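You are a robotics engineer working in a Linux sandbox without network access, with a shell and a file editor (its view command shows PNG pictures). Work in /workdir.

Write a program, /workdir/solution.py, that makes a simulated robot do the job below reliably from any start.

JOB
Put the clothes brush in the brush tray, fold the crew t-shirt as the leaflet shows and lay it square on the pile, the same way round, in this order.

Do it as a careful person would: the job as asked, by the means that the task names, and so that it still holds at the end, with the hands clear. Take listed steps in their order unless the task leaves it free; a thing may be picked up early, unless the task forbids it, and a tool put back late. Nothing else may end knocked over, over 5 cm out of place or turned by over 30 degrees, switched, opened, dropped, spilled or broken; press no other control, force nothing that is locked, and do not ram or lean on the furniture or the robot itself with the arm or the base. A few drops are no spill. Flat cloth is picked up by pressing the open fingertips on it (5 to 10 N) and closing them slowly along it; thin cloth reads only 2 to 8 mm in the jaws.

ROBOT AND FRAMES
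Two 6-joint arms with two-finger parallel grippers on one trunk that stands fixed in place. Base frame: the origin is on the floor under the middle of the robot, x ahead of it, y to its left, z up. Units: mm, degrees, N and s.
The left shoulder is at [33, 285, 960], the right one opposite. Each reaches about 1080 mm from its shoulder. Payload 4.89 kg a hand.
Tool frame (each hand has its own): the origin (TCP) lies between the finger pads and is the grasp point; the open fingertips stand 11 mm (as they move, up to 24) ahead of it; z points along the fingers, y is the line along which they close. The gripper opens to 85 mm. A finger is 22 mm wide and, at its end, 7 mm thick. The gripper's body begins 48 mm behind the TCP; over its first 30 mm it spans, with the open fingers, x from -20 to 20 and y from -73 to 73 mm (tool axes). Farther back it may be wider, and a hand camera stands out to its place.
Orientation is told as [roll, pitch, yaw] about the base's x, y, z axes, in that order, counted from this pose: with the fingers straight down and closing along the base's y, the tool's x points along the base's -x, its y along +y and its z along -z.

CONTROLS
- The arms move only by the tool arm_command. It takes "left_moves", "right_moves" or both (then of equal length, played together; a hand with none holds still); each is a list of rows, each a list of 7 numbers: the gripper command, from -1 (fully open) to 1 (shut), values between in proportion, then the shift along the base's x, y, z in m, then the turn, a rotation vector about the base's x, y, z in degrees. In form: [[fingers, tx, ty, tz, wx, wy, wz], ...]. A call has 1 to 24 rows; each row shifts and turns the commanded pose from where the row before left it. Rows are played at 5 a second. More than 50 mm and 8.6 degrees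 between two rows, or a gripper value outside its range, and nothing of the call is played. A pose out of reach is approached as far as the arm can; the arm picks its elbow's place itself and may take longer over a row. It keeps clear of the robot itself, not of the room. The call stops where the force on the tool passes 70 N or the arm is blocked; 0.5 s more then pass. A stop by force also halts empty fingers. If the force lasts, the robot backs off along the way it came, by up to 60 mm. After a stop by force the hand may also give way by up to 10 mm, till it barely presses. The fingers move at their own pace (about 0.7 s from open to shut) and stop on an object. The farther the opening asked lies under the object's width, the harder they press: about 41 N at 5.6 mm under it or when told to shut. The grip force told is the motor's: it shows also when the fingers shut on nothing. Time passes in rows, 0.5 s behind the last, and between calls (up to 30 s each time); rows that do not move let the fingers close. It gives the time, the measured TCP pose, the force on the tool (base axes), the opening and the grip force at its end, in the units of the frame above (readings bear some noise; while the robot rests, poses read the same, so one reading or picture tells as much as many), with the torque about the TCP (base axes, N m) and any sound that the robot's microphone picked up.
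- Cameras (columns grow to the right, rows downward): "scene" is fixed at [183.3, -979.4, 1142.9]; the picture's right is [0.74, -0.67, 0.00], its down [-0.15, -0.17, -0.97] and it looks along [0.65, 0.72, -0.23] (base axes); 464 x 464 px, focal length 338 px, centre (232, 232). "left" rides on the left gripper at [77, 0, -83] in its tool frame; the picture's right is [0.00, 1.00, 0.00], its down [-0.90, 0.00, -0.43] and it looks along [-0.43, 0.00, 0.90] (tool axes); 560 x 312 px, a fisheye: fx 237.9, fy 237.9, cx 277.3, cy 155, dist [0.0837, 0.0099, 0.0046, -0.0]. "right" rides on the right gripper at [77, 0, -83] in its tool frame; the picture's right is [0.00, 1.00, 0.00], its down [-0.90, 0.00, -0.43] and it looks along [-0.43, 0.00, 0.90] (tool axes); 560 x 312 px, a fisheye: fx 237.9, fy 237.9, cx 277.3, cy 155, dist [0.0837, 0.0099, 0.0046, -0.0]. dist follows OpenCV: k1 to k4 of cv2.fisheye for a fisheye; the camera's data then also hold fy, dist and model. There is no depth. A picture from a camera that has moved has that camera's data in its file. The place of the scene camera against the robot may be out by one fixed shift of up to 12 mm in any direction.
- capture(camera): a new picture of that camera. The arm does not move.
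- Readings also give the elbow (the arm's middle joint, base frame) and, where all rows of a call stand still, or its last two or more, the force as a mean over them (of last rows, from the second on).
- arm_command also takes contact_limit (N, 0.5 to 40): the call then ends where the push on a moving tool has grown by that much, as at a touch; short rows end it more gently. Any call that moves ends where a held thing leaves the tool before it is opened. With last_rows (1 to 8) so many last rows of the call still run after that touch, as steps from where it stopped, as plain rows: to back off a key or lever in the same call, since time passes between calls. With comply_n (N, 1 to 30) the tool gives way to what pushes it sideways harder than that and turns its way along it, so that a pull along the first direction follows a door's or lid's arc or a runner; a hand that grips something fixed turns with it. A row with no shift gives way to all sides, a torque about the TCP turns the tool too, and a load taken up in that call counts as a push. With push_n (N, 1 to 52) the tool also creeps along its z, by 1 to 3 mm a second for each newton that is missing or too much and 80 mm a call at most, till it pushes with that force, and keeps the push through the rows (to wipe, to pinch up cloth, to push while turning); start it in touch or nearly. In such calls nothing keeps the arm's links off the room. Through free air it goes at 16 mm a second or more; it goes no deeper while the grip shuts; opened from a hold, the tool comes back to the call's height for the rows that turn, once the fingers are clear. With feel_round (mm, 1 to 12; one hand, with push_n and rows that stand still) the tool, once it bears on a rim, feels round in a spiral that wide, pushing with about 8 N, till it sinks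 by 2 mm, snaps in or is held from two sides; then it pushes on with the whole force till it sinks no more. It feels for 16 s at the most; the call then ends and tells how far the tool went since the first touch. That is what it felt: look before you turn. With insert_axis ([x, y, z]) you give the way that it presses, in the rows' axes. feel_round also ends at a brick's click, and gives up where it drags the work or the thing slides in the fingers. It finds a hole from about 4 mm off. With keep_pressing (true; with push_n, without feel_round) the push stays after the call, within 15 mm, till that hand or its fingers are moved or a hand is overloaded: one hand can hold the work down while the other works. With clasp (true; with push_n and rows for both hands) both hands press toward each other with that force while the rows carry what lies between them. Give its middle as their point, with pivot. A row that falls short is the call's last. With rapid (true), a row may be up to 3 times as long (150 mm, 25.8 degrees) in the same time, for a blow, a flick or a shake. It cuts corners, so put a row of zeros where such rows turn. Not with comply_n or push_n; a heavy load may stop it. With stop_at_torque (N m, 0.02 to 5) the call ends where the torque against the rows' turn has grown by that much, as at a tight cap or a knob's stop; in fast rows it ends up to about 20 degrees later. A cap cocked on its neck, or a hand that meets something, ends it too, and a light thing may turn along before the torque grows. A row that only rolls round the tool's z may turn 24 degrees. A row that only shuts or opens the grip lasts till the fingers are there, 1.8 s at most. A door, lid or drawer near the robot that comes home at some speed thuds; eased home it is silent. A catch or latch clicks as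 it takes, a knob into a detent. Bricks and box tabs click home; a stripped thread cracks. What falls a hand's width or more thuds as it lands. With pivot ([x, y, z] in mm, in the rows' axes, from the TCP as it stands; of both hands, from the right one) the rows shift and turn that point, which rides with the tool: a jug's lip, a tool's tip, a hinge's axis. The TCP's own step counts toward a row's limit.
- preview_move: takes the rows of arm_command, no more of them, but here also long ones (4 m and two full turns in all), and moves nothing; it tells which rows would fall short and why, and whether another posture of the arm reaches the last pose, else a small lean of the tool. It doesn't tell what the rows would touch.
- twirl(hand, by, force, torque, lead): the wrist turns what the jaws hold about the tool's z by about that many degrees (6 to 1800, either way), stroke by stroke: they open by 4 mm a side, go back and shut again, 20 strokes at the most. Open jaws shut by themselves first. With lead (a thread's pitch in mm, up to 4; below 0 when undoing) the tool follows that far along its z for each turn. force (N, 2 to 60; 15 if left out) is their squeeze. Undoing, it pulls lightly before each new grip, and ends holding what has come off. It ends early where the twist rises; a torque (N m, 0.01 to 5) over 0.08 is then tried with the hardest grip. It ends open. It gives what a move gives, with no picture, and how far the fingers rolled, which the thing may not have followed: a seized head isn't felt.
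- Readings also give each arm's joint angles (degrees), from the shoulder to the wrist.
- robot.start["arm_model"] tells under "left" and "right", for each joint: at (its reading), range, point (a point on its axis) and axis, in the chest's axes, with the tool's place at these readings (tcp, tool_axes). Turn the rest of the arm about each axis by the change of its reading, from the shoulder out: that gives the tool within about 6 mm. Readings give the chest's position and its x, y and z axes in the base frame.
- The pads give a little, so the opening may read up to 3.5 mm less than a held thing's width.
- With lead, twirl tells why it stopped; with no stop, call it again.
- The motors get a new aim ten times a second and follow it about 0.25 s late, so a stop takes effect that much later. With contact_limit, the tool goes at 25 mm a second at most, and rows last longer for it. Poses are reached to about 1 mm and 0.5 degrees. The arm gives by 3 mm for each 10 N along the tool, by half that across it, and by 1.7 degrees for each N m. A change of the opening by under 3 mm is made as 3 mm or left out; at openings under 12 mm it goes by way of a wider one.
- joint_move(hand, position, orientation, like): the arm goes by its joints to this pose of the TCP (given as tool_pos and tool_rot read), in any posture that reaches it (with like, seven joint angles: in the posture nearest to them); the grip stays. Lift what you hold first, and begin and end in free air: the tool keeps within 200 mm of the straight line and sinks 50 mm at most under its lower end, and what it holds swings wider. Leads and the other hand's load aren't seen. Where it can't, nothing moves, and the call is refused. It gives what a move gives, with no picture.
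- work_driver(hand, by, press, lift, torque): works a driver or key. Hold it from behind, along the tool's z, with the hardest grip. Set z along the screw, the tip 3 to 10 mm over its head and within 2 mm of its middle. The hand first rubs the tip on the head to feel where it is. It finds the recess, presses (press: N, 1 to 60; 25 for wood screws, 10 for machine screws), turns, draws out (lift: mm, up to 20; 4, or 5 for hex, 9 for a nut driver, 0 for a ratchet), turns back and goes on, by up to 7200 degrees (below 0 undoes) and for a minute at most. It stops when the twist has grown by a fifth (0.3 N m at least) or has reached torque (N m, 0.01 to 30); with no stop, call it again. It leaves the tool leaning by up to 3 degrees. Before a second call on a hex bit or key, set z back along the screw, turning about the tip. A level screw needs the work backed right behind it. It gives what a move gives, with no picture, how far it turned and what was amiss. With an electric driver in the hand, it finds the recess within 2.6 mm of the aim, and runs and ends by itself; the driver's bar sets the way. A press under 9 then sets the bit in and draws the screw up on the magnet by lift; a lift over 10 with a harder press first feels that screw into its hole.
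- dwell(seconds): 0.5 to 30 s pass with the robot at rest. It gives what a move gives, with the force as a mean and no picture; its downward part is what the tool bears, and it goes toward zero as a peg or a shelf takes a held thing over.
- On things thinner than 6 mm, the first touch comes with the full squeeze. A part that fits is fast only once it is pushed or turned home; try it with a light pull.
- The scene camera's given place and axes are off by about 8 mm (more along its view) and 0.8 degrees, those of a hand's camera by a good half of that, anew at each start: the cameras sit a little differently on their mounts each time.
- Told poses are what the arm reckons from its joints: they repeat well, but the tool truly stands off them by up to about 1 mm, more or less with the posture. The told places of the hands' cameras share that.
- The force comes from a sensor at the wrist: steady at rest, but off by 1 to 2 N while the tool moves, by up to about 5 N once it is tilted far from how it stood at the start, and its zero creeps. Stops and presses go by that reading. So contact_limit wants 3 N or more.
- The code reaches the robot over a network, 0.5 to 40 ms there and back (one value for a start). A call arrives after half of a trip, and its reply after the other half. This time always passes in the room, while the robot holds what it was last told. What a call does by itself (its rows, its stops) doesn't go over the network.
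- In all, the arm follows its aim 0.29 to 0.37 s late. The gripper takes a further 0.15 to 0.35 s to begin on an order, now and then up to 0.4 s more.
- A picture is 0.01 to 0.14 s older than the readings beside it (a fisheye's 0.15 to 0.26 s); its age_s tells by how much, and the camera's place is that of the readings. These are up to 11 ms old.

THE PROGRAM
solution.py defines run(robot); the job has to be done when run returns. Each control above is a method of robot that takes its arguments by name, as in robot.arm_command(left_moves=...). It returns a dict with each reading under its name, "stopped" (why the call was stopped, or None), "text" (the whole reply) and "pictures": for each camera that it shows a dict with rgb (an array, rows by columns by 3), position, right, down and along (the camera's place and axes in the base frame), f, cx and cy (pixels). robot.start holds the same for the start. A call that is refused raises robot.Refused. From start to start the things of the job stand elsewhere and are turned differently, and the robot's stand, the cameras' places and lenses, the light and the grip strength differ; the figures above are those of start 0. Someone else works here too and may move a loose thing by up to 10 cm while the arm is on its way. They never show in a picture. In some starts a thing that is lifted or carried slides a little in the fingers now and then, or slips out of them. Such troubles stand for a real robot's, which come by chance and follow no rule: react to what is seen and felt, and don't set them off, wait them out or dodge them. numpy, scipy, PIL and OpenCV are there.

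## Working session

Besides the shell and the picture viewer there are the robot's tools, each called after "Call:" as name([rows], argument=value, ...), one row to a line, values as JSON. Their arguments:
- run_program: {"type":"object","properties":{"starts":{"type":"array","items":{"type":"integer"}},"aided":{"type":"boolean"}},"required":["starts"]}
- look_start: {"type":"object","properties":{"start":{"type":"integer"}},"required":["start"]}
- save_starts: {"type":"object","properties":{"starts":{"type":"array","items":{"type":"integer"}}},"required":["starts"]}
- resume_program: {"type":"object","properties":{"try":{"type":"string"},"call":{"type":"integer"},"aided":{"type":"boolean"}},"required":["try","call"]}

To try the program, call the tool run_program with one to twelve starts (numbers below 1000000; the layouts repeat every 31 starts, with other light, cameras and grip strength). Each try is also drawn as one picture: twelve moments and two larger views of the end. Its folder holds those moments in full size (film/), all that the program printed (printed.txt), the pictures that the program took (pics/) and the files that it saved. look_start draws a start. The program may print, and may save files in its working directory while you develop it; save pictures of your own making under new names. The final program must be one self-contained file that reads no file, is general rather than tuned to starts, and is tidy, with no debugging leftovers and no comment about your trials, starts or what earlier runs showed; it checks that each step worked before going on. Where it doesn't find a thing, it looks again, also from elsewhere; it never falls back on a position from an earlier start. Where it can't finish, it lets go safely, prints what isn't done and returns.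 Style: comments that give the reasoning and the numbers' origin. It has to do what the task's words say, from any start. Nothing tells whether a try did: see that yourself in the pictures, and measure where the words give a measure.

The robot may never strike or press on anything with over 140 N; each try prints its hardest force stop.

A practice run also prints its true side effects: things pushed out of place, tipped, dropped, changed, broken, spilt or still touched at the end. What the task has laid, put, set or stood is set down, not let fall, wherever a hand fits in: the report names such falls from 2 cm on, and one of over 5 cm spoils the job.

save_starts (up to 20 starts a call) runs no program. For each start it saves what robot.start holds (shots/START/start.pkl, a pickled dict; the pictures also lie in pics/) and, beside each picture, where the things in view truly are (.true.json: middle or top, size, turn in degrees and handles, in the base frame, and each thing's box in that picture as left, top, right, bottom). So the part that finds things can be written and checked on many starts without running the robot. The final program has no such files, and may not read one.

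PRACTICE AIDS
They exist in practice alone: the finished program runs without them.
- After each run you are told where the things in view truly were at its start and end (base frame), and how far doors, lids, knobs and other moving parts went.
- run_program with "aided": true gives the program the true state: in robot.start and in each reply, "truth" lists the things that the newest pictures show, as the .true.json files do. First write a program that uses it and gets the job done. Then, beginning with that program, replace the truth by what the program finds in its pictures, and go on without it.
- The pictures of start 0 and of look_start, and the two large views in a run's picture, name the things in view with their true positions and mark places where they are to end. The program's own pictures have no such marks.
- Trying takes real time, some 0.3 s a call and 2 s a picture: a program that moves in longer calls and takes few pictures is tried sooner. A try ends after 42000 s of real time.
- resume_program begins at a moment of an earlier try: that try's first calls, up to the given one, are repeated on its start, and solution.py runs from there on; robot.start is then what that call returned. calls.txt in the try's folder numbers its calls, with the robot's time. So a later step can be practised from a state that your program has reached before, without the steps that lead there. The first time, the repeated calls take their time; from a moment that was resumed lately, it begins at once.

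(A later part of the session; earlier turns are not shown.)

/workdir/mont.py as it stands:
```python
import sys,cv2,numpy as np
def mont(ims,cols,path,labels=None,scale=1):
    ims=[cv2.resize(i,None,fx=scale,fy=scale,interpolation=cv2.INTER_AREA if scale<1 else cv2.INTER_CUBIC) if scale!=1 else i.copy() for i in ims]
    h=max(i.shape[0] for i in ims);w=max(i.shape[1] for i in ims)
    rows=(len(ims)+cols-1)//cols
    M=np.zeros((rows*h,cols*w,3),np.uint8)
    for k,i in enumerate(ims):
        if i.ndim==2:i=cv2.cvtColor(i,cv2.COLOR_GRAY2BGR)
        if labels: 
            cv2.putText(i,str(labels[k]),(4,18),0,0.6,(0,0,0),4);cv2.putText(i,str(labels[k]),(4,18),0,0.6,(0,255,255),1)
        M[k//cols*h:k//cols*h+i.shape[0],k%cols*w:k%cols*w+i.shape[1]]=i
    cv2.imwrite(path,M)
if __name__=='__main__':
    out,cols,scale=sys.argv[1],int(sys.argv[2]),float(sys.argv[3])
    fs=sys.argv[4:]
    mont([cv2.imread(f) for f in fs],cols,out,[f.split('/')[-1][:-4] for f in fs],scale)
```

```bash
cd /workdir; cat core.py arms.py
```

```text
import copy
import math
import re
import numpy as np
import cv2
from scipy.optimize import least_squares
from scipy.spatial.transform import Rotation

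HANDS = ('left', 'right')
TABLE = 740.0


def vec(*values):
    return np.array(values, float)


def heading(degrees):
    return vec(math.cos(math.radians(degrees)), math.sin(math.radians(degrees)))


def bearing(direction):
    return math.degrees(math.atan2(direction[1], direction[0]))


def at(xy, z):
    xy = np.asarray(xy, float)[..., :2]
    return np.concatenate([xy, np.broadcast_to(z, xy.shape[:-1])[..., None]], -1)


# ---------------------------------------------------------------- pictures

class Picture:
    """A hand camera's picture with a colour score: 0 on the table, 1 on cloth."""

    def __init__(self, data):
        self.data = data
        self.axes = np.transpose([data['right'], data['down'], data['along']])
        self.eye = vec(*data['position'])
        self.rgb = cv2.GaussianBlur(data['rgb'].astype(np.float32), (0, 0), 0.6)
        red, green, blue = np.moveaxis(self.rgb, -1, 0)
        warmth = (red - blue) / (red + blue + 6)
        lit = self.rgb.max(-1) > 50
        cold = warmth[lit & (warmth < -0.07)]
        warm = warmth[lit & (warmth > 0.35) & (green < 0.75 * red)]
        table = np.median(cold) if cold.size > 500 else -0.22
        cloth = np.median(warm) if warm.size > 500 else 0.58
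        self.score = ((warmth - table) / (cloth - table)).astype(np.float32)

    def remounted(self, mount):
        """The same picture from a camera turned (3 angles) and shifted (3 lengths) in its own axes."""
        other = copy.copy(self)
        other.axes = self.axes @ Rotation.from_rotvec(mount[:3], degrees=True).as_matrix()
        other.eye = self.eye + self.axes @ mount[3:]
        return other

    def pixel(self, points):
        d = self.data
        x, y, z = np.moveaxis((np.asarray(points, float) - self.eye) @ self.axes, -1, 0)
        r = np.maximum(np.hypot(x, y), 1e-9)
        angle = np.arctan2(r, z)
        scale = angle * np.polyval([*d['dist'][::-1], 1], angle ** 2) / r
        return np.stack([d['cx'] + d['f'] * x * scale, d['cy'] + d['fy'] * y * scale], -1)

    def sample(self, image, points):
        """The image's values at a 2-D array of points; NaN outside the picture."""
        uv = self.pixel(points).astype(np.float32)
        return cv2.remap(image, uv[..., 0], uv[..., 1], cv2.INTER_LINEAR,
                         borderMode=cv2.BORDER_CONSTANT, borderValue=[math.nan] * 3)


def edge_offsets(picture, points, normals, z, span):
    """How far along each normal cloth gives way to bare table (NaN where it doesn't)."""
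    steps = np.arange(-span - 9, span + 10, 1.0)
    s = picture.sample(picture.score, at(points[:, None] + steps[:, None] * normals[:, None], z))
    before, inner, outer, after = s[:, :-19], s[:, 9:-10], s[:, 10:-9], s[:, 19:]
    hit = (before > 0.7) & (inner >= 0.5) & (outer < 0.5) & (after < 0.2)
    offsets = steps[9:-10] + (inner - 0.5) / np.maximum(inner - outer, 1e-6)
    offsets = np.where(hit, offsets, np.inf)
    best = offsets[np.arange(len(points)), np.abs(offsets).argmin(1)]
    return np.where(np.isfinite(best), best, np.nan)


def along_outline(corners, counts):
    points, normals = [], []
    for a, b, n in zip(corners, corners[1:], counts):
        d = (b - a) / np.linalg.norm(b - a)
        points.append(a + (np.arange(n)[:, None] + 0.5) / max(n, 1) * (b - a))
        normals.append(np.tile([d[1], -d[0]], (n, 1)))
    return np.concatenate(points), np.concatenate(normals)


def fit_outline(pictures, outline, guess, doubt, z, spans=(60, 45, 30, 20, 14, 14), hidden=None):
    guess, doubt = np.array(guess, float), np.array(doubt, float)
    p = guess.copy()
    counts = np.ceil(np.linalg.norm(np.diff(outline(p), axis=0), axis=1) / 6).astype(int)
    for span in spans:
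        points, normals = along_outline(outline(p), counts)
        slopes = np.stack([((along_outline(outline(p + e), counts)[0] - points) * normals).sum(1) / 0.1
                           for e in np.eye(len(p)) * 0.1], 1)
        offsets = np.stack([edge_offsets(pic, points, normals, z, span) for pic in pictures])
        nearness = np.stack([np.linalg.norm(at(points, z) - pic.eye, axis=1) ** -4 for pic in pictures])
        nearness = nearness / nearness.max(0) * np.isfinite(offsets)
        seen = nearness.sum(0) > 0
        if hidden:
            seen &= ~hidden(points)
        offset = np.nansum(offsets * nearness, 0) / np.maximum(nearness.sum(0), 1e-9)
        step = np.zeros(len(p))
        for _ in range(5):
            miss = offset - slopes @ step
            w = seen / (1 + (miss / (span / 4)) ** 2) / 10 ** 2
            step = np.linalg.solve(slopes.T @ (slopes * w[:, None]) + np.diag(doubt ** -2),
                                   slopes.T @ (w * offset) + (guess - p) / doubt ** 2)
        p += step
    miss = np.where(seen, offset - slopes @ step, np.nan)
    return p, points + normals * np.nan_to_num(offset)[:, None], miss


# ---------------------------------------------------------------- the shirt's shape

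LENGTH, HALF = 677.0, 248.0
TOP_EDGE = [(0, 21), (35, 18), (60, 11), (78, 0), (92, 15), (145, 37), (207, 62), (365, 148)]
CUFF_LOW, ARMPIT = (297, 272), (HALF, 255)


class Frame:
    """Places on the shirt: u across it, v down from the collar's points."""

    def __init__(self, x, y, angle):
        self.origin, self.angle = vec(x, y), angle
        self.up, self.across = heading(angle), heading(angle - 90)

    @classmethod
    def about(cls, place, point, angle):
        """The frame at this angle whose point (u, v) lies at place."""
        return cls(*place[:2] - cls(0, 0, angle)(*point), angle)

    def __call__(self, u, v):
        return self.origin + np.multiply.outer(u, self.across) - np.multiply.outer(v, self.up)

    def of(self, xy):
        rel = np.asarray(xy)[..., :2] - self.origin
        return vec(rel @ self.across, -rel @ self.up)


def top_edge(u):
    return float(np.interp(abs(u), *zip(*TOP_EDGE)))


def shoulders(u_far, u_near):
    inner = [(u, v) for u, v in TOP_EDGE if u < 100]
    return [(u_far, top_edge(u_far)), *inner[:0:-1], *[(-u, v) for u, v in inner], (u_near, top_edge(u_near))]


def spread_outline(p):
    far_top, far_hem, near_hem, length, du, dv = p[3:]
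    corners = [(far_hem, length), *shoulders(far_top, -TOP_EDGE[-2][0]),
               (-TOP_EDGE[-1][0] - du, TOP_EDGE[-1][1] + dv), (-CUFF_LOW[0] - du, CUFF_LOW[1] + dv),
               (-ARMPIT[0], ARMPIT[1]), (near_hem, length), (far_hem, length)]
    return Frame(*p[:3])(*np.transpose(corners))


def folded_outline(p):
    far_top, far_end, near_top, near_end, far_length, near_length = p[3:]
    corners = [(far_end, far_length), *shoulders(far_top, near_top), (near_end, near_length), (far_end, far_length)]
    return Frame(*p[:3])(*np.transpose(corners))


# ---------------------------------------------------------------- arms

TIP = 23.0
BASE = {'left': vec(60, 420, 960), 'right': vec(60, -420, 960)}
DOWN = np.diag([-1.0, 1.0, -1.0])
CAMERA = vec(77, 0, -83)


class GiveUp(Exception):
    pass


def swung(turn, tilt, toward):
    """The turn, with the fingertips swung by tilt toward a bearing."""
    return Rotation.from_rotvec(at(heading(toward - 90), 0.0) * tilt, degrees=True).as_matrix() @ turn


def tool(yaw=0.0, tilt=0.0, toward=0.0):
    """Fingers down, closing along y turned by yaw; then swung."""
    return swung(Rotation.from_euler('z', yaw, degrees=True).as_matrix() @ DOWN, tilt, toward)


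def stretch(hand, tip, turn):
    wrist = np.asarray(tip, float) - (TIP + 242) * turn[:, 2] - BASE[hand]
    side = 1 if hand == 'left' else -1
    plane = bearing(wrist) + side * math.degrees(math.asin(134 / max(np.hypot(*wrist[:2]), 135)))
    normal = at(heading(plane + 90), 0.0)
    link = np.cross(turn[:, 2], normal)
    return np.linalg.norm(wrist - normal * (wrist @ normal) - 100 * link / np.linalg.norm(link))


def reaches(hand, tip, turn):
    return stretch(hand, tip, turn) <= 805


def leaning(hand, tip, yaw, toward=None, least=0):
    """The most upright turn with which the hand reaches tip (failing that, the best one)."""
    if toward is None:
        toward = bearing(tip[:2] - BASE[hand][:2]) + (8 if hand == 'left' else -8)
    turns = [tool(yaw, tilt, toward) for tilt in range(least, 62, 2)]
    return min(turns, key=lambda turn: max(stretch(hand, tip, turn), 798))


def eased(hand, tip, turn):
    """The turn, with the fingers swung away from the shoulder as far as the reach needs."""
    turns = [swung(turn, tilt, bearing(tip - BASE[hand])) for tilt in range(0, 26)]
    return min(turns, key=lambda turn: max(stretch(hand, tip, turn), 808))


def roll(hand, tip, turn):
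    """The hand's yaw counted from its arm's direction; the wrist cannot take this past 180 degrees."""
    *_, z, w = Rotation.from_matrix(turn @ DOWN).as_quat()
    return (2 * math.degrees(math.atan2(z, w)) - bearing(tip - BASE[hand]) + 180) % 360 - 180


class Arms:
    def __init__(self, robot):
        self.robot, self.now = robot, robot.start
        self.aim = {hand: self.pose(hand) for hand in HANDS}
        self.jaw = {hand: (0.0 if self.now[hand + '_gripper_force'] > 2 else self.gap(hand)) for hand in HANDS}
        self.mount = {hand: np.zeros(6) for hand in HANDS}

    def pose(self, hand):
        turn = Rotation.from_euler('xyz', self.now[hand + '_tool_rot'], degrees=True).as_matrix() @ DOWN
        return vec(*self.now[hand + '_tool_pos']) + TIP * turn[:, 2], turn

    def tip(self, hand):
        return self.aim[hand][0].copy()

    def turn(self, hand):
        return self.aim[hand][1]

    def gap(self, hand):
        return self.now[hand + '_finger_gap']

    def force(self, hand):
        return vec(*self.now[hand + '_ft_force'])

    def picture(self, hand):
        self.shot = self.robot.capture(camera=hand)
        return Picture(self.shot['pictures'][hand]).remounted(self.mount[hand])

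    def move(self, *ways, step=45.0, batch=14, **options):
        """Each way maps a hand to (tip, turn, gap); None keeps a value. Returns why it stopped, or None."""
        hands = [hand for hand in HANDS if any(hand in way for way in ways)]
        rows, ends = {hand: [] for hand in hands}, []
        for way in ways:
            goals, halfway, far_round = {}, {}, False
            for hand in hands:
                tip, turn, gap = (*way.get(hand, ()), None, None, None)[:3]
                old_tip, old_turn = self.aim[hand]
                tip = old_tip if tip is None else np.asarray(tip, float)
                goals[hand] = tip, eased(hand, tip, old_turn if turn is None else turn)
                self.jaw[hand] = self.jaw[hand] if gap is None else gap
                rolls, middle = [roll(hand, *pose) for pose in (self.aim[hand], goals[hand])], (tip + old_tip) / 2
                far_round |= np.ptp(rolls) > 140
                halfway[hand] = (middle, leaning(hand, middle, np.mean(rolls) + bearing(middle - BASE[hand]))) if hand in way else goals[hand]
            for poses in [halfway] * bool(far_round) + [goals]:
                count, legs = 1, {}
                for hand, (tip, turn) in poses.items():
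                    old_tip, old_turn = self.aim[hand]
                    shift = tip - old_tip - TIP * (turn[:, 2] - old_turn[:, 2])
                    spin = Rotation.from_matrix(turn @ old_turn.T).as_rotvec(degrees=True)
                    count = max(count, math.ceil(np.linalg.norm(shift) / way.get('step', step)),
                                math.ceil(np.linalg.norm(spin) / 8.4))
                    self.aim[hand], legs[hand] = (tip, turn), (shift / 1000, spin)
                for hand, (shift, spin) in legs.items():
                    fingers = float(np.clip(1 - self.jaw[hand] / 42.5, -1, 1))
                    rows[hand] += [[fingers, *map(float, shift / count), *map(float, spin / count)]] * count
            ends.append(len(rows[hands[0]]))
        total = ends[-1]
        size = math.ceil(total / math.ceil(total / batch))
        for first in range(0, total, size):
            try:
                self.now = self.robot.arm_command(**{hand + '_moves': rows[hand][first:first + size] for hand in hands},
                                                  **options)
            except self.robot.Refused as refusal:
                log('   !refused', refusal)
                if 'may have moved' not in str(refusal):
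                    raise
                self.now = {**self.robot.dwell(seconds=0.5), 'stopped': 'broken off in row 1'}
            if self.now['stopped']:
                break
        for hand in hands:
            if self.now['stopped'] or np.linalg.norm(self.pose(hand)[0] - self.aim[hand][0]) > 9:
                log('   !off', hand, (self.now['stopped'] or '')[:90], self.aim[hand][0], self.pose(hand)[0])
                self.aim[hand] = self.pose(hand)
        stop = self.now['stopped']
        if stop and ('broken off' in stop or 'left the tool' in stop and all(self.jaw[hand] > 10 for hand in hands)):
            row = first + int(re.search(r'\d+', stop)[0])
            return self.move(*[way for way, end in zip(ways, ends) if end >= row], step=step, batch=batch, **options)
        return stop

    def go(self, step=45.0, contact_limit=None, **way):
        return self.move(way, step=step, **({'contact_limit': contact_limit} if contact_limit else {}))


def eye_at(eye, yaw, tilt, aside=0.0):
    """Hand pose that puts the camera at eye, the open fingers swung by tilt toward the picture's bottom."""
    turn = swung(tool(yaw, tilt, yaw), aside, yaw + 90)
    return eye - turn @ CAMERA + TIP * turn[:, 2], turn, 85
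```

```bash
cd /workdir; cat find.py dev.py flags.py stubs.py; cat mk.sh
```

```text
# ---------------------------------------------------------------- finding things

CELL = 2.0
GRID = np.stack(np.meshgrid(np.arange(500, 1400, CELL), np.arange(-950, 950, CELL), indexing='ij'), -1)
FINGERS = [[(140, 170), (215, 170), (215, 312), (0, 312)], [(345, 170), (420, 170), (560, 312), (345, 312)],
           [(0, 292), (560, 292), (560, 312), (0, 312)]]
PILE_TOP, PILE_WIDTH, PILE_LENGTH = TABLE + 39, 286.0, 372.0
PILE_MIDDLE = (0, 190)
BRUSH_SIZE, BRUSH_HEIGHT = (130.0, 42.0), 33.0
TRAY_SIZE, TRAY_HEIGHT = (180.0, 95.0), 22.0


def unhidden(picture, points):
    free = cv2.fillPoly(np.ones(picture.score.shape, np.float32), [np.int32(FINGERS[0])], 0)
    for corners in FINGERS[1:]:
        cv2.fillPoly(free, [np.int32(corners)], 0)
    return picture.sample(free, points) > 0.99


def common_spots(first, second):
    """Details of the cloth as each of two pictures, taken from one place, puts them on the table."""
    points = at(GRID, TABLE + 15)
    views, both = [], np.uint8(np.linalg.norm(GRID - first.eye[:2], axis=-1) < 650)
    for picture in (first, second):
        grey = np.nan_to_num(picture.sample(np.log(picture.rgb[..., 0] + 20), points))
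        detail = cv2.GaussianBlur(grey, (0, 0), 1) - cv2.GaussianBlur(grey, (0, 0), 6)
        views.append(np.uint8(np.clip(128 + 350 * detail, 0, 255)))
        both &= unhidden(picture, points)
    cloth = cv2.dilate(np.uint8(first.sample(first.score, points) > 0.8), np.ones((9, 9)))
    here = cv2.goodFeaturesToTrack(views[0], 150, 0.02, 6, mask=cv2.erode(both, np.ones((27, 27))) & cloth, blockSize=9)
    if here is None or len(here) < 10:
        return np.zeros((2, 0, 3))
    there, found, _ = cv2.calcOpticalFlowPyrLK(*views, here, None, winSize=(23, 23), maxLevel=2)
    return [at(GRID[0, 0] + CELL * cells[found[:, 0] > 0, 0, ::-1], TABLE + 15) for cells in (here, there)]


def mount_error(first, *others):
    pairs = [(other, *common_spots(first, other)) for other in others]
    light = np.max([picture.rgb for picture in (first, *others)], 0).max(-1)[222:240].mean(0)
    dark = np.flatnonzero(light < 0.6 * np.percentile(light[225:330], 20))
    jaw_column = (dark[dark < 277].max(initial=0) + dark[dark > 277].min(initial=554)) / 2
    jaw_middle = first.eye + first.axes @ vec(0, 41, 117)

    def landing(picture, spots, mount):
        eye = picture.eye + picture.axes @ mount[3:]
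        rays = (spots - picture.eye) @ Rotation.from_rotvec(picture.axes @ mount[:3], degrees=True).as_matrix().T
        return (eye + rays * (spots[:, 2:] - eye[2]) / rays[:, 2:])[:, :2]

    def misses(mount):
        apart = np.concatenate([landing(first, here, mount) - landing(other, there, mount) for other, here, there in pairs]).ravel()
        off_middle = first.remounted(mount).pixel(jaw_middle)[0] - jaw_column
        return [*apart / np.sqrt(1 + (apart / 3) ** 2) / 3, off_middle / 0.7, *mount / np.repeat([0.35, 4.0], 3)]

    return least_squares(misses, np.zeros(6)).x


def plan_view(pictures, z):
    """Colour score and colour on the plane at height z, from the nearest camera that sees each cell."""
    points = at(GRID, z)
    nearest = np.full(GRID.shape[:2], np.inf)
    score, rgb = np.full(GRID.shape[:2], np.nan, np.float32), np.zeros(points.shape, np.float32)
    for picture in pictures:
        distance = np.linalg.norm(GRID - picture.eye[:2], axis=-1)
        better = unhidden(picture, points) & (distance < nearest)
        nearest[better] = distance[better]
        score[better] = picture.sample(picture.score, points)[better]
        rgb[better] = picture.sample(picture.rgb, points)[better]
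    return score, rgb


def blobs(mask, smallest, opening=3):
    """Outlines (table coordinates) of the mask's patches, largest first."""
    mask = cv2.morphologyEx(np.uint8(mask), cv2.MORPH_OPEN, np.ones((opening, opening)))
    contours = cv2.findContours(mask, cv2.RETR_EXTERNAL, cv2.CHAIN_APPROX_NONE)[0]
    outlines = [np.float32(GRID[0, 0] + CELL * c[:, 0, ::-1]) for c in contours]
    return sorted((o for o in outlines if cv2.contourArea(o) > smallest), key=cv2.contourArea, reverse=True)


class Box:
    """The smallest rectangle round an outline; angle is that of its long side."""

    def __init__(self, outline, near_angle=0.0):
        centre, (a, b), angle = cv2.minAreaRect(outline)
        self.centre, self.size = vec(*centre), vec(max(a, b), min(a, b)) + CELL
        self.angle = (angle + (0 if a >= b else 90) - near_angle + 90) % 180 - 90 + near_angle
        self.filled = cv2.contourArea(outline) / max(a * b, 1)

    def like(self, size, tolerance):
        return self.filled > 0.8 and np.all(np.abs(self.size - size) < tolerance)


def is_cloth(score, rgb):
    return (score > 0.65) & (rgb[..., 1] < 0.76 * rgb[..., 0])


def find_table(pictures):
    """The x of the table's near edge and the y of its left end."""
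    patches = blobs(plan_view(pictures, TABLE)[0] < 0.14, 3e5, 7)
    if not patches:
        return None
    x, y = patches[0].T
    edge = np.median([x[y == column].min() for column in np.unique(y)])
    left_end = np.median([y[x == row].max() for row in np.unique(x[(x > edge) & (x < edge + 300)])])
    return float(edge - CELL), float(left_end + CELL)


def find_tray(pictures, edge, left_end, near_angle):
    score, rgb = plan_view(pictures, TABLE + 0.7 * TRAY_HEIGHT)
    pale = (score > 0.16) & ~is_cloth(score, rgb) & (GRID[..., 0] > edge + 8) & (GRID[..., 1] < left_end - 14)
    pale &= rgb[..., 2] > 0.45 * np.median(rgb[score < 0.14][:, 2])
    for outline in blobs(cv2.morphologyEx(np.uint8(pale), cv2.MORPH_CLOSE, np.ones((5, 5))), 8000, 7):
        box = Box(outline, near_angle)
        if outline[:, 1].max() > left_end - 20 and abs(box.angle - 180) < 20 and 55 < box.size[1] < TRAY_SIZE[1]:
            box.centre += heading(box.angle - 90) * (TRAY_SIZE[1] + 3 - box.size[1]) / 2
            box.size[1] = TRAY_SIZE[1]
        if box.like(vec(*TRAY_SIZE) + 5, 22) and box.centre[0] < edge + 450 and box.centre[1] > left_end - 800:
            return box


def find_brush(picture):
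    z = PILE_TOP + BRUSH_HEIGHT
    score, rgb = plan_view([picture], z)
    red, green = rgb[..., 0], rgb[..., 1]
    wood = (green > 0.76 * red) & (green < red) & (red > 90)
    wood &= np.linalg.norm(GRID - picture.eye[:2], axis=-1) < 1.15 * (picture.eye[2] - z)
    found = []
    for rank, level in enumerate((0.46, 0.41, 0.36)):
        for outline in blobs(wood & (score > level), 1500, 5):
            box = Box(outline)
            ray = at(box.centre, z) - picture.eye
            shrink = BRUSH_SIZE[0] / box.size[0]
            height = picture.eye[2] + ray[2] * shrink
            if box.like(vec(*BRUSH_SIZE) / shrink, 12) and TABLE - 20 < height < TABLE + 140:
                usual = min(TABLE + BRUSH_HEIGHT + 2, z, key=lambda level: abs(level - height))
                height = usual if height < usual + 0.09 * -ray[2] else height
                found.append((np.hypot(*ray[:2]) + 10 * rank, picture.eye + ray * (height - picture.eye[2]) / ray[2], box.angle))
    return min(found, key=lambda item: item[0])[1:] if found else None


def fit_pile(pictures, guess, z=PILE_TOP - 8):
    p, _, miss = fit_outline(pictures, folded_outline, [*guess.origin, guess.angle, *np.repeat([140, -140, 365], 2)],
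                             [30, 30, 6, 4, 4, 4, 4, 6, 6], z, (45, 30, 20, 14, 14))
    log('  fit_pile', p, np.mean(np.abs(miss) < 8).round(2))
    return Frame(*p[:3]) if np.mean(np.abs(miss) < 8) > 0.55 else None


def find_pile(pictures):
    score, rgb = plan_view(pictures, PILE_TOP - 8)
    for outline in blobs(is_cloth(score, rgb), 6e4, 5):
        box = Box(outline)
        if box.like((PILE_LENGTH + 10, PILE_WIDTH + 10), 45):
            return fit_pile(pictures, Frame(*box.centre + heading(box.angle) * PILE_LENGTH / 2, box.angle))


def neck_outline(p):
    corners = [(78, 0), *shoulders(80, -207)[4:]]
    corners[-1] = (-207, top_edge(207) + p[3])
    return Frame(*p[:3])(*np.transpose(corners))


def over(pile, xy, margin=0.0):
    u, v = pile.of(xy)
    return (np.abs(u) < PILE_WIDTH / 2 + margin) & (np.abs(v - PILE_LENGTH / 2 + 5) < PILE_LENGTH / 2 + margin)


def find_heap(pictures, pile):
    score, rgb = plan_view(pictures, TABLE + 4)
    heaps = blobs(is_cloth(score, rgb) & ~over(pile, GRID, 45), 4e4)
    return heaps[0] if heaps else None


def find_neck(pictures, pile):
    heap = find_heap(pictures, pile)
    if heap is None:
        return None
    score, _ = plan_view(pictures, TABLE + 4)
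    score = np.clip(np.nan_to_num(score, nan=0.5), 0, 1)
    best = (-1, None)
    for angle in range(-60, 61, 4):
        points, normals = along_outline(neck_outline([0, 0, angle, 10]), [4, 4, 4, 4, 4, 4, 3, 6])
        origins = heap - Frame(0, 0, angle)(-78, 0)
        sides = []
        for side in (-5, 5):
            cells = np.float32((origins[:, None] + points + side * normals - GRID[0, 0]) / CELL)
            sides.append(cv2.remap(score, cells[..., 1], cells[..., 0], cv2.INTER_LINEAR).mean(1))
        match = sides[0] - sides[1]
        if match.max() > best[0]:
            best = match.max(), [*origins[match.argmax()], angle, 10]
    p, _, miss = fit_outline(pictures, neck_outline, best[1], [15, 15, 5, 15], TABLE + 4, (14, 14, 10))
    if np.mean(np.abs(miss) < 3) > 0.85:
        return Frame(*p[:3])


def chest(picture, frame, z, margin):
    """The contrast pattern on the packet's chest, in its own frame."""
    u, v = np.meshgrid(np.arange(-90 - margin, 91 + margin, CELL), np.arange(90 - margin, 301 + margin, CELL))
    places = frame(u, v)
    light = picture.sample(np.log(picture.rgb[..., 0] + 20), at(places, z))
    light = np.nan_to_num(light, nan=np.nanmedian(light))
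    return cv2.GaussianBlur(light, (0, 0), 0.8) - cv2.GaussianBlur(light, (0, 0), 9)


def find_chest(picture, patch, guess, z, margin=60):
    best = (-1, guess)
    for spins in (np.arange(-18, 19, 3), np.arange(-2, 2.1, 0.5)):
        start = best[1]
        for spin in spins:
            frame = Frame.about(start(*PILE_MIDDLE), PILE_MIDDLE, start.angle + spin)
            _, match, _, cell = cv2.minMaxLoc(cv2.matchTemplate(chest(picture, frame, z, margin), patch, cv2.TM_CCOEFF_NORMED))
            if match > best[0]:
                best = match, Frame(*frame(*vec(*cell) * CELL - margin), frame.angle)
    return best[::-1]


import time, os, re
np.set_printoptions(precision=1, suppress=True, linewidth=200)
T0 = time.time()
def log(*a):
    with open('log.txt', 'a') as f: print(*a, file=f)
def start_no(): return int(re.findall(r'start(\d+)', os.getcwd())[-1])
def truth(r):
    t = r.get('truth', [])
    return t if isinstance(t, list) else t['things']
def rep(arms, m=''):
    l = arms.now
    log(f"{m} t={l['t']} real={time.time()-T0:.0f}", *[f"{h[0]}:{arms.pose(h)[0]} F{l[h+'_ft_force']} gap {l[h+'_finger_gap']}/{l[h+'_gripper_force']}" for h in HANDS], l['stopped'] or '')
def logtruth(arms, only=None):
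    for t in truth(arms.shot):
        if only and only not in t['name']: continue
        log('   truth', {k: v for k, v in t.items() if k not in ('box',)})
def scene(arms):
    arms.shot = arms.robot.capture(camera='scene'); logtruth(arms, 'orange crew t-shirt')
STOP_EARLY = False

# rehearsal: finders stubbed, tips kept above the cloth
def rehearse(robot, floor=835):
    T = {t['name']: t for t in truth(robot.start)}
    c = T['orange crew t-shirt']['centre']; dx, dy = round(c[0] - 845), round(c[1] - 15)
    b = T['clothes brush']['centre']
    G = globals()
    pile = Frame.about(vec(b[0] + 14, b[1] - 12), (0, 181), (-10, 0, 13)[start_no() % 3])
    G['fit_outline'] = lambda pics, o, g, *a, **k: (np.array(g, float), None, np.zeros(3))
    G['find_neck'] = lambda *a: Frame(1051 + dx, 59 + dy, 1.3)
    G['find_pile'] = lambda *a: pile
    G['find_heap'] = lambda *a: np.array([[650 + dx, -310 + dy], [1052 + dx, 370 + dy]])
    G['edge_offsets'] = lambda pic, pts, *a: np.zeros(len(pts)); G['chest'] = lambda *a: None; G['find_chest'] = lambda p, pa, g, z: (g, 1)
    G['scene'] = lambda *a: None; G['logtruth'] = lambda *a: None
    Arms.picture = lambda s, h: None; Arms.gap = lambda s, h: 3.0
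    old = Arms.move
    def move(s, *ways, **k):
        ways = [{h: (v if h == 'step' or not v or v[0] is None else (np.maximum(v[0], (-1e9, -1e9, floor)), *v[1:])) for h, v in w.items()} for w in ways]
        return old(s, *ways, **k)
    Arms.move = move
    def press(s, spots):
        s.arms.move({h: (p.tip + 80 * UP, p.turn, p.gap) for h, p in spots.items()}, {h: (p.tip,) for h, p in spots.items()})
        rep(s.arms, 'press')
        if floor > 800 and start_no() < 31: s.arms.robot.capture(camera='scene')
    Job.press = press
    job = Job(robot); job.edge, job.left_end = 600 + dx, 650 + dy
    job.locate_pile()
    if floor < 800: p = job.fold_near_side(job.spread())
    else: p = vec(1000, 420 + dy, 78, 142, 140, -142, -140, 678, 682)
    for step in (job.draw_near, job.fold_hem, job.bring_pile, job.turn_over, job.return_pile):
        log('==', step.__name__); t = job.arms.now['t']
        if floor < 800: print(' ', step.__name__)
        p = step(p)
run = rehearse
cat core.py arms.py "$@" > solution.py
```

```bash
cd /workdir; cat mock3.py; cat dv.py; cat fin.py; cat tr.py; cat hm.py; ls
```

```text
import sys
args=sys.argv[1:];sys.argv=sys.argv[:1]
exec(open('mock.py').read())
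for n in map(int,args):
    d=f'/tmp/mock/x_start{n}';os.makedirs(d,exist_ok=True);os.chdir(d);print('== start',n)
    if os.path.exists('log.txt'): os.remove('log.txt')
    G={};exec(compile(open('/workdir/solution.py').read(),'/workdir/solution.py','exec'),G)
    r=M(n);G['run'](r,0);print('  t',r.l['t'])
# dev loader: solution's functions + run pictures
import glob,json,re,sys,ast
exec(open('/workdir/core.py').read()+open('/workdir/arms.py').read()+open('/workdir/find.py').read())
np.set_printoptions(precision=1, suppress=True, linewidth=200)
def load(f,mount=None):
    d=json.load(open(f[:-4]+'.json'));d['rgb']=cv2.imread(f)[...,::-1].copy()
    p=Picture(d)
    return p if mount is None else p.remounted(mount)
class Run:
    def __init__(s,run,n):
        s.dir=f'/workdir/runs/{run}_start{n}';s.log=open(s.dir+'/log.txt').read()
        m=re.search(r'mount (\[.*?\]) (\[.*?\])',s.log);s.mount={'left':np.array(eval(m[1])),'right':np.array(eval(m[2]))}
        s.files=sorted(glob.glob(s.dir+'/pics/*.png'))
    def pic(s,f,raw=False): return load(f,None if raw else s.mount['left' if 'left' in f else 'right'])
    def truths(s,name): return [t for t in (ast.literal_eval(l.strip()[6:]) for l in s.log.split('\n') if l.strip().startswith('truth')) if t['name']==name]
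    def pile(s):
        t=max(s.truths('folded crew t-shirt')[:2],key=lambda t:t['centre'][2]);a=t['yaw']+90
        return Frame(*(vec(*t['centre'][:2])+heading(a)*181),a)
# fin.py RUN out what starts... ; what: lay (top view after lay-down with the pile's outline), hem
import sys,glob,json,re
from dv import *
from mont import mont
def ortho(pics,fr,z,u0=-215,u1=215,v0=-70,v1=440,mm=1.15):
    u,v=np.meshgrid(np.arange(u0,u1,mm),np.arange(v0,v1,mm));P=at(fr(u,v),z)
    out=np.zeros(P.shape,np.uint8);best=np.full(u.shape,1e9)
    for p in pics:
        d=np.linalg.norm(P-p.eye,axis=-1)+1e4*~unhidden(p,P);m=d<best
        im=np.nan_to_num(p.sample(p.data['rgb'].astype(np.float32),P));out[m]=np.clip(im,0,255)[m];best[m]=d[m]
    out=out[...,::-1].copy()
    return out,lambda a,b:(int((a-u0)/mm),int((b-v0)/mm))
def lastpile(R):
    t=max(R.truths('folded crew t-shirt')[-2:],key=lambda t:t['centre'][2]);a=t['yaw']+90
    return Frame(*(vec(*t['centre'][:2])+heading(a)*181),a)
def meta(f): return json.load(open(f[:-4]+'.json'))
if __name__=='__main__':
    run,out,what=sys.argv[1:4];ims=[];lab=[]
    for s in sys.argv[4:]:
        R=Run(run,s)
        if what=='lay':
            fs=[f for f in R.files if f.endswith('right.png') and abs(meta(f)['position'][2]-1230)<6]
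            fr=lastpile(R);im,px=ortho([R.pic(fs[int(sys.argv[0] and -1)])],fr,790)
            cv2.rectangle(im,px(-143,-5),px(143,367),(0,255,0),1)
        else:
            sec=R.log[R.log.index('== fold_hem'):];p=[float(x) for x in re.search(r'FIT\s+\[(.*?)\]',sec)[1].split()]
            prs=[(a,b) for a,b,c in zip(R.files,R.files[1:],R.files[2:]) if a.endswith('left.png') and b.endswith('right.png') and c.endswith('scene.png') and meta(a)['position'][2]>1270]
            im,px=ortho([R.pic(f) for f in prs[{'hem':3,'strip':2}[what]]],Frame(*p[:3]),755,*(() if what=='hem' else (-215,215,-90,680,1.5)))
            if what=='hem': cv2.rectangle(im,px(-143,0),px(143,365),(0,255,0),1)
        ims.append(im);lab.append(s)
    mont(ims,5,out,lab)
import sys,re,ast
from dv import *
def stages(R):
    out=[];tag='';hands=None;sec=''
    for l in R.log.split('\n'):
        if l.startswith('=='): sec=l[3:]
        m=re.search(r'^(.*?) t=([\d.]+) .*?l:\[(.*?)\].*?r:\[(.*?)\]',l)
        if m: tag=m[1].strip();hands=[np.array(m[k].split(),float) for k in (3,4)]
        if l.strip().startswith('truth') and 'orange' in l:
            out.append((sec,tag,hands,ast.literal_eval(l.strip()[6:])))
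    return out
if __name__=='__main__':
  for s in sys.argv[2:]:
    R=Run(sys.argv[1],s);print('start',s)
    for sec,tag,(l,r),t in stages(R):
        oc=np.array(t['own_corners']);c=np.array(t['corners']);n=np.array(t['neck'])
        if sec=='turn_over':
            mid=(l+r)/2;a=(l-r)/np.linalg.norm(l-r)
            dn={'pinched':vec(-a[1],a[0],0),'hang':vec(0,0,-1),'over the pile':vec(0,0,-1)}.get(tag,vec(a[1],-a[0],0));w=np.cross(a,dn)
            f=lambda P:' '.join('(%4.0f,%4.0f,%3.0f)'%((p-mid)@a,(p-mid)@dn,(p-mid)@w) for p in P)
            print(f'  {tag[:8]:8} own',f(oc),'neck',f([n]),'u',sorted(((c-mid)@a).round().astype(int).tolist()),t['top_z'])
        elif sec=='draw_near' or sec=='fold_hem' and tag=='measured':
            x0=c[:,0].mean();print(f'  {sec[:8]:8} own',' '.join('(%4.0f,%4.0f,%3.0f)'%(p[0]-x0,p[1]-n[1],p[2]-740) for p in oc),t['top_z'])
# height map by plane sweep (dev)
from fin import *
def sweep(pics,fr,z0=738,z1=845,mm=3.0,box=(-210,210,-70,430)):
    u,v=np.meshgrid(np.arange(box[0],box[1],mm/2),np.arange(box[2],box[3],mm/2));xy=fr(u,v);zs=np.arange(z0,z1,2.0);C=[]
    G=[np.log(p.data['rgb'].astype(np.float32).sum(-1)+40) for p in pics]
    for z in zs:
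        P=at(xy,z);V=[];OK=[]
        for p,g in zip(pics,G):
            s=p.sample(g,P);ok=unhidden(p,P)&np.isfinite(s);s=np.where(np.isfinite(s),s,np.nanmean(s))
            d=cv2.GaussianBlur(s,(0,0),1)-cv2.GaussianBlur(s,(0,0),7);d/=np.sqrt(cv2.GaussianBlur(d*d,(0,0),6)+1e-4)
            V.append(d*ok);OK.append(ok)
        V=np.array(V);n=np.sum(OK,0);c=(V.sum(0)**2-(V**2).sum(0))/np.maximum(n*(n-1),1)
        C.append(cv2.GaussianBlur(c.astype(np.float32),(0,0),4)[::2,::2])
    C=1-np.array(C).transpose(1,2,0);S=0;pen=np.minimum(0.035*abs(zs[:,None]-zs)/2*(1+abs(zs[:,None]-zs)/8),0.8)
    for tr in (0,1):
        for fl in (1,-1):
            A=(C.transpose(1,0,2) if tr else C)[::fl].copy()
            for i in range(1,len(A)):
                m=(A[i-1][:,None,:]+pen).min(-1);A[i]+=m-m.min(-1,keepdims=True)
            A=A[::fl];S=S+(A.transpose(1,0,2) if tr else A)
    return cv2.medianBlur(zs[S.argmin(-1)].astype(np.float32),5),u[::2,::2],v[::2,::2]
def paint(H,u,v,base):
    im=cv2.applyColorMap(np.uint8(np.clip((H-base+5)/60*255,0,255)),cv2.COLORMAP_TURBO);k=2.6;im=cv2.resize(im,None,fx=k,fy=k,interpolation=cv2.INTER_NEAREST)
    px=lambda a,b:(int((a-u[0,0])/3*k),int((b-v[0,0])/3*k))
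    cv2.rectangle(im,px(-143,-5),px(143,367),(255,255,255),1)
    for a in (-120,-60,0,60,120):
        for b in (50,110,170,230,290,340):
            h=H[int((b-v[0,0])/3),int((a-u[0,0])/3)]-base;x,y=px(a,b);cv2.putText(im,'%d'%h,(x-9,y+4),0,0.45,(0,0,0),1)
    return im
if __name__=='__main__':
    run,out,n=sys.argv[1:4];ims=[]
    for s in sys.argv[4:]:
        R=Run(run,s);fs=[f for f in R.files if 'scene' not in f][-int(n):]
        ims.append(paint(*sweep([R.pic(f) for f in fs],lastpile(R)),779))
    mont(ims,5,out,sys.argv[4:])
arms.py
core.py
dev.py
dv.py
exp_push.py
fin.py
find.py
flags.py
hm.py
job.py
job_012.py
job_016.py
job_019.py
job_only.py
last.py
lay.py
lib.py
main.py
mk.sh
mock.py
mock2.py
mock3.py
mont.py
oldlib.py
pics
post.py
q1.py
rel.py
runs
shots
show.py
solution.py
start0
steps.py
stubs.py
stubs2.py
t1.py
t10.py
t11.py
t2.py
t3.py
t4.py
t5.py
t6.py
t7.py
t8.py
t9.py
top.py
tr.py
v
```

```bash
cd /workdir; cat mont.py mock.py; python fin.py 019 v/lay019.png lay 93 133 156 188 223 271 289 360 386 459; python fin.py 019 v/hem019.png hem 93 133 156 188 223 271 289 360 386 459; python tr.py 019 93 133
```

```text
import sys,cv2,numpy as np
def mont(ims,cols,path,labels=None,scale=1):
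    ims=[cv2.resize(i,None,fx=scale,fy=scale,interpolation=cv2.INTER_AREA if scale<1 else cv2.INTER_CUBIC) if scale!=1 else i.copy() for i in ims]
    h=max(i.shape[0] for i in ims);w=max(i.shape[1] for i in ims)
    rows=(len(ims)+cols-1)//cols
    M=np.zeros((rows*h,cols*w,3),np.uint8)
    for k,i in enumerate(ims):
        if i.ndim==2:i=cv2.cvtColor(i,cv2.COLOR_GRAY2BGR)
        if labels: 
            cv2.putText(i,str(labels[k]),(4,18),0,0.6,(0,0,0),4);cv2.putText(i,str(labels[k]),(4,18),0,0.6,(0,255,255),1)
        M[k//cols*h:k//cols*h+i.shape[0],k%cols*w:k%cols*w+i.shape[1]]=i
    cv2.imwrite(path,M)
if __name__=='__main__':
    out,cols,scale=sys.argv[1],int(sys.argv[2]),float(sys.argv[3])
    fs=sys.argv[4:]
    mont([cv2.imread(f) for f in fs],cols,out,[f.split('/')[-1][:-4] for f in fs],scale)
import sys,os,pickle,json,runpy,numpy as np
from oldlib import *
class Refused(Exception):pass
class M:
    Refused=Refused
    def __init__(s,n):
        s.start=pickle.load(open(f'/workdir/shots/{n%31}/start.pkl','rb'));T={}
        for c in('scene','left','right'):
            for t in json.load(open(f'/workdir/shots/{n%31}/pics/000_{c}.true.json'))['things']:T[t['name']]=t
        T.setdefault('folded crew t-shirt',dict(name='folded crew t-shirt',centre=[T['clothes brush']['centre'][0]+15,T['clothes brush']['centre'][1]-5,770],yaw=-90));s.start['truth']=list(T.values());s.l=dict(s.start);s.l['text']=''
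    def capture(s,camera): return dict(truth=s.start['truth'],pictures={camera:s.start['pictures'][camera]})
    def dwell(s,seconds): s.l['t']+=seconds;return dict(s.l)
    def arm_command(s,**k):
        n=0
        for h in HANDS:
            rows=k.get(h+'_moves')
            if rows is None: continue
            assert 1<=len(rows)<=24 and n in(0,len(rows));n=len(rows)
            p=np.array(s.l[h+'_tool_pos'],float);R=rpy(*s.l[h+'_tool_rot']);m=3 if k.get('rapid') else 1
            for r in rows:
                r=np.array(r,float);assert r.shape==(7,) and abs(r[0])<=1 and np.linalg.norm(r[1:4])<=.05*m and np.linalg.norm(r[4:])<=8.6*m,r
                p=p+r[1:4]*1000;R=Rot.from_rotvec(r[4:],degrees=True).as_matrix()@R
                Y=(2*np.degrees(np.arctan2(*Rot.from_matrix(R@np.diag([-1.,1,-1])).as_quat()[2:]))-np.degrees(np.arctan2(*(p-BASE[h])[1::-1]))+180)%360-180
                if abs(Y)>158: print('!!ROLL',h,p.round(),round(Y))
                if stretch(h,p,R)>812: print('!!REACH',h,p.round(),round(stretch(h,p,R)))
            s.l[h+'_tool_pos']=p.round(1).tolist();s.l[h+'_tool_rot']=to_rpy(R).round(1).tolist();s.l[h+'_finger_gap']=max(2.3,round((1-r[0])*42.5,1))
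        s.l['t']=round(s.l['t']+n*.2+.5,1);return dict(s.l)
for n in map(int,sys.argv[1:]):
    d=f'/tmp/mock/x_start{n}';os.makedirs(d,exist_ok=True);os.chdir(d);print('== start',n)
    runpy.run_path('/workdir/solution.py')['run'](M(n))
start 93
  draw_nea own (  36,-656, 29) ( -60,-664, 18) (  68,-121, 15) ( -11,-172,  5) 772.0
  fold_hem own ( 125, -47, 17) ( -79, -33,  8) (  65,-121, 12) ( -15,-172,  5) 790.0
  pinched  own ( 128, 272, -0) ( -78, 280, -9) (  70, 196, -3) (  -9, 144,-12) neck (  13, 317,-15) u [-142, -133, 145, 151] 791.0
  hang     own (  98, 292, 26) (-107, 283, 30) (  -4, 248, 20) (  48, 240, 33) neck (  11, 339,  8) u [-141, -141, 138, 149] 1142.0
  over the own (  91, 299,-17) (-113, 290,-17) ( -26, 264,-12) (  42, 267,  5) neck (   9, 338,-52) u [-153, -145, 152, 154] 1129.0
  before l own (  91, 288, 17) (-120, 276, 37) ( -32, 259, -1) (  36, 268,  4) neck (   7, 311, 55) u [-163, -138, 129, 166] 814.0
start 133
  draw_nea own (  30,-658, 18) ( -62,-657, 11) (  68,-123, 15) ( -10,-174,  5) 772.0
  fold_hem own ( 134, -56, 22) ( -70, -38,  8) (  66,-123, 10) ( -13,-174,  5) 790.0
  pinched  own ( 142, 261,  6) ( -67, 276,-11) (  73, 194, -8) (  -6, 143,-14) neck (  15, 318,-17) u [-144, -129, 142, 152] 782.0
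  hang     own (  99, 295, 14) ( -81, 281, 16) (  20, 239, 33) (  20, 223, 15) neck (  14, 343,-21) u [-143, -109, 141, 155] 1148.0
  over the own ( 100, 300, -9) (-122, 291, 11) ( -35, 263,  5) (  61, 232, 16) neck (  13, 336,-25) u [-158, -153, 138, 154] 1138.0
  before l own ( 113, 294, 11) (-132, 285,  9) ( -39, 234,  4) (  56, 220, 10) neck (   7, 339, 26) u [-163, -142, 143, 162] 818.0
```

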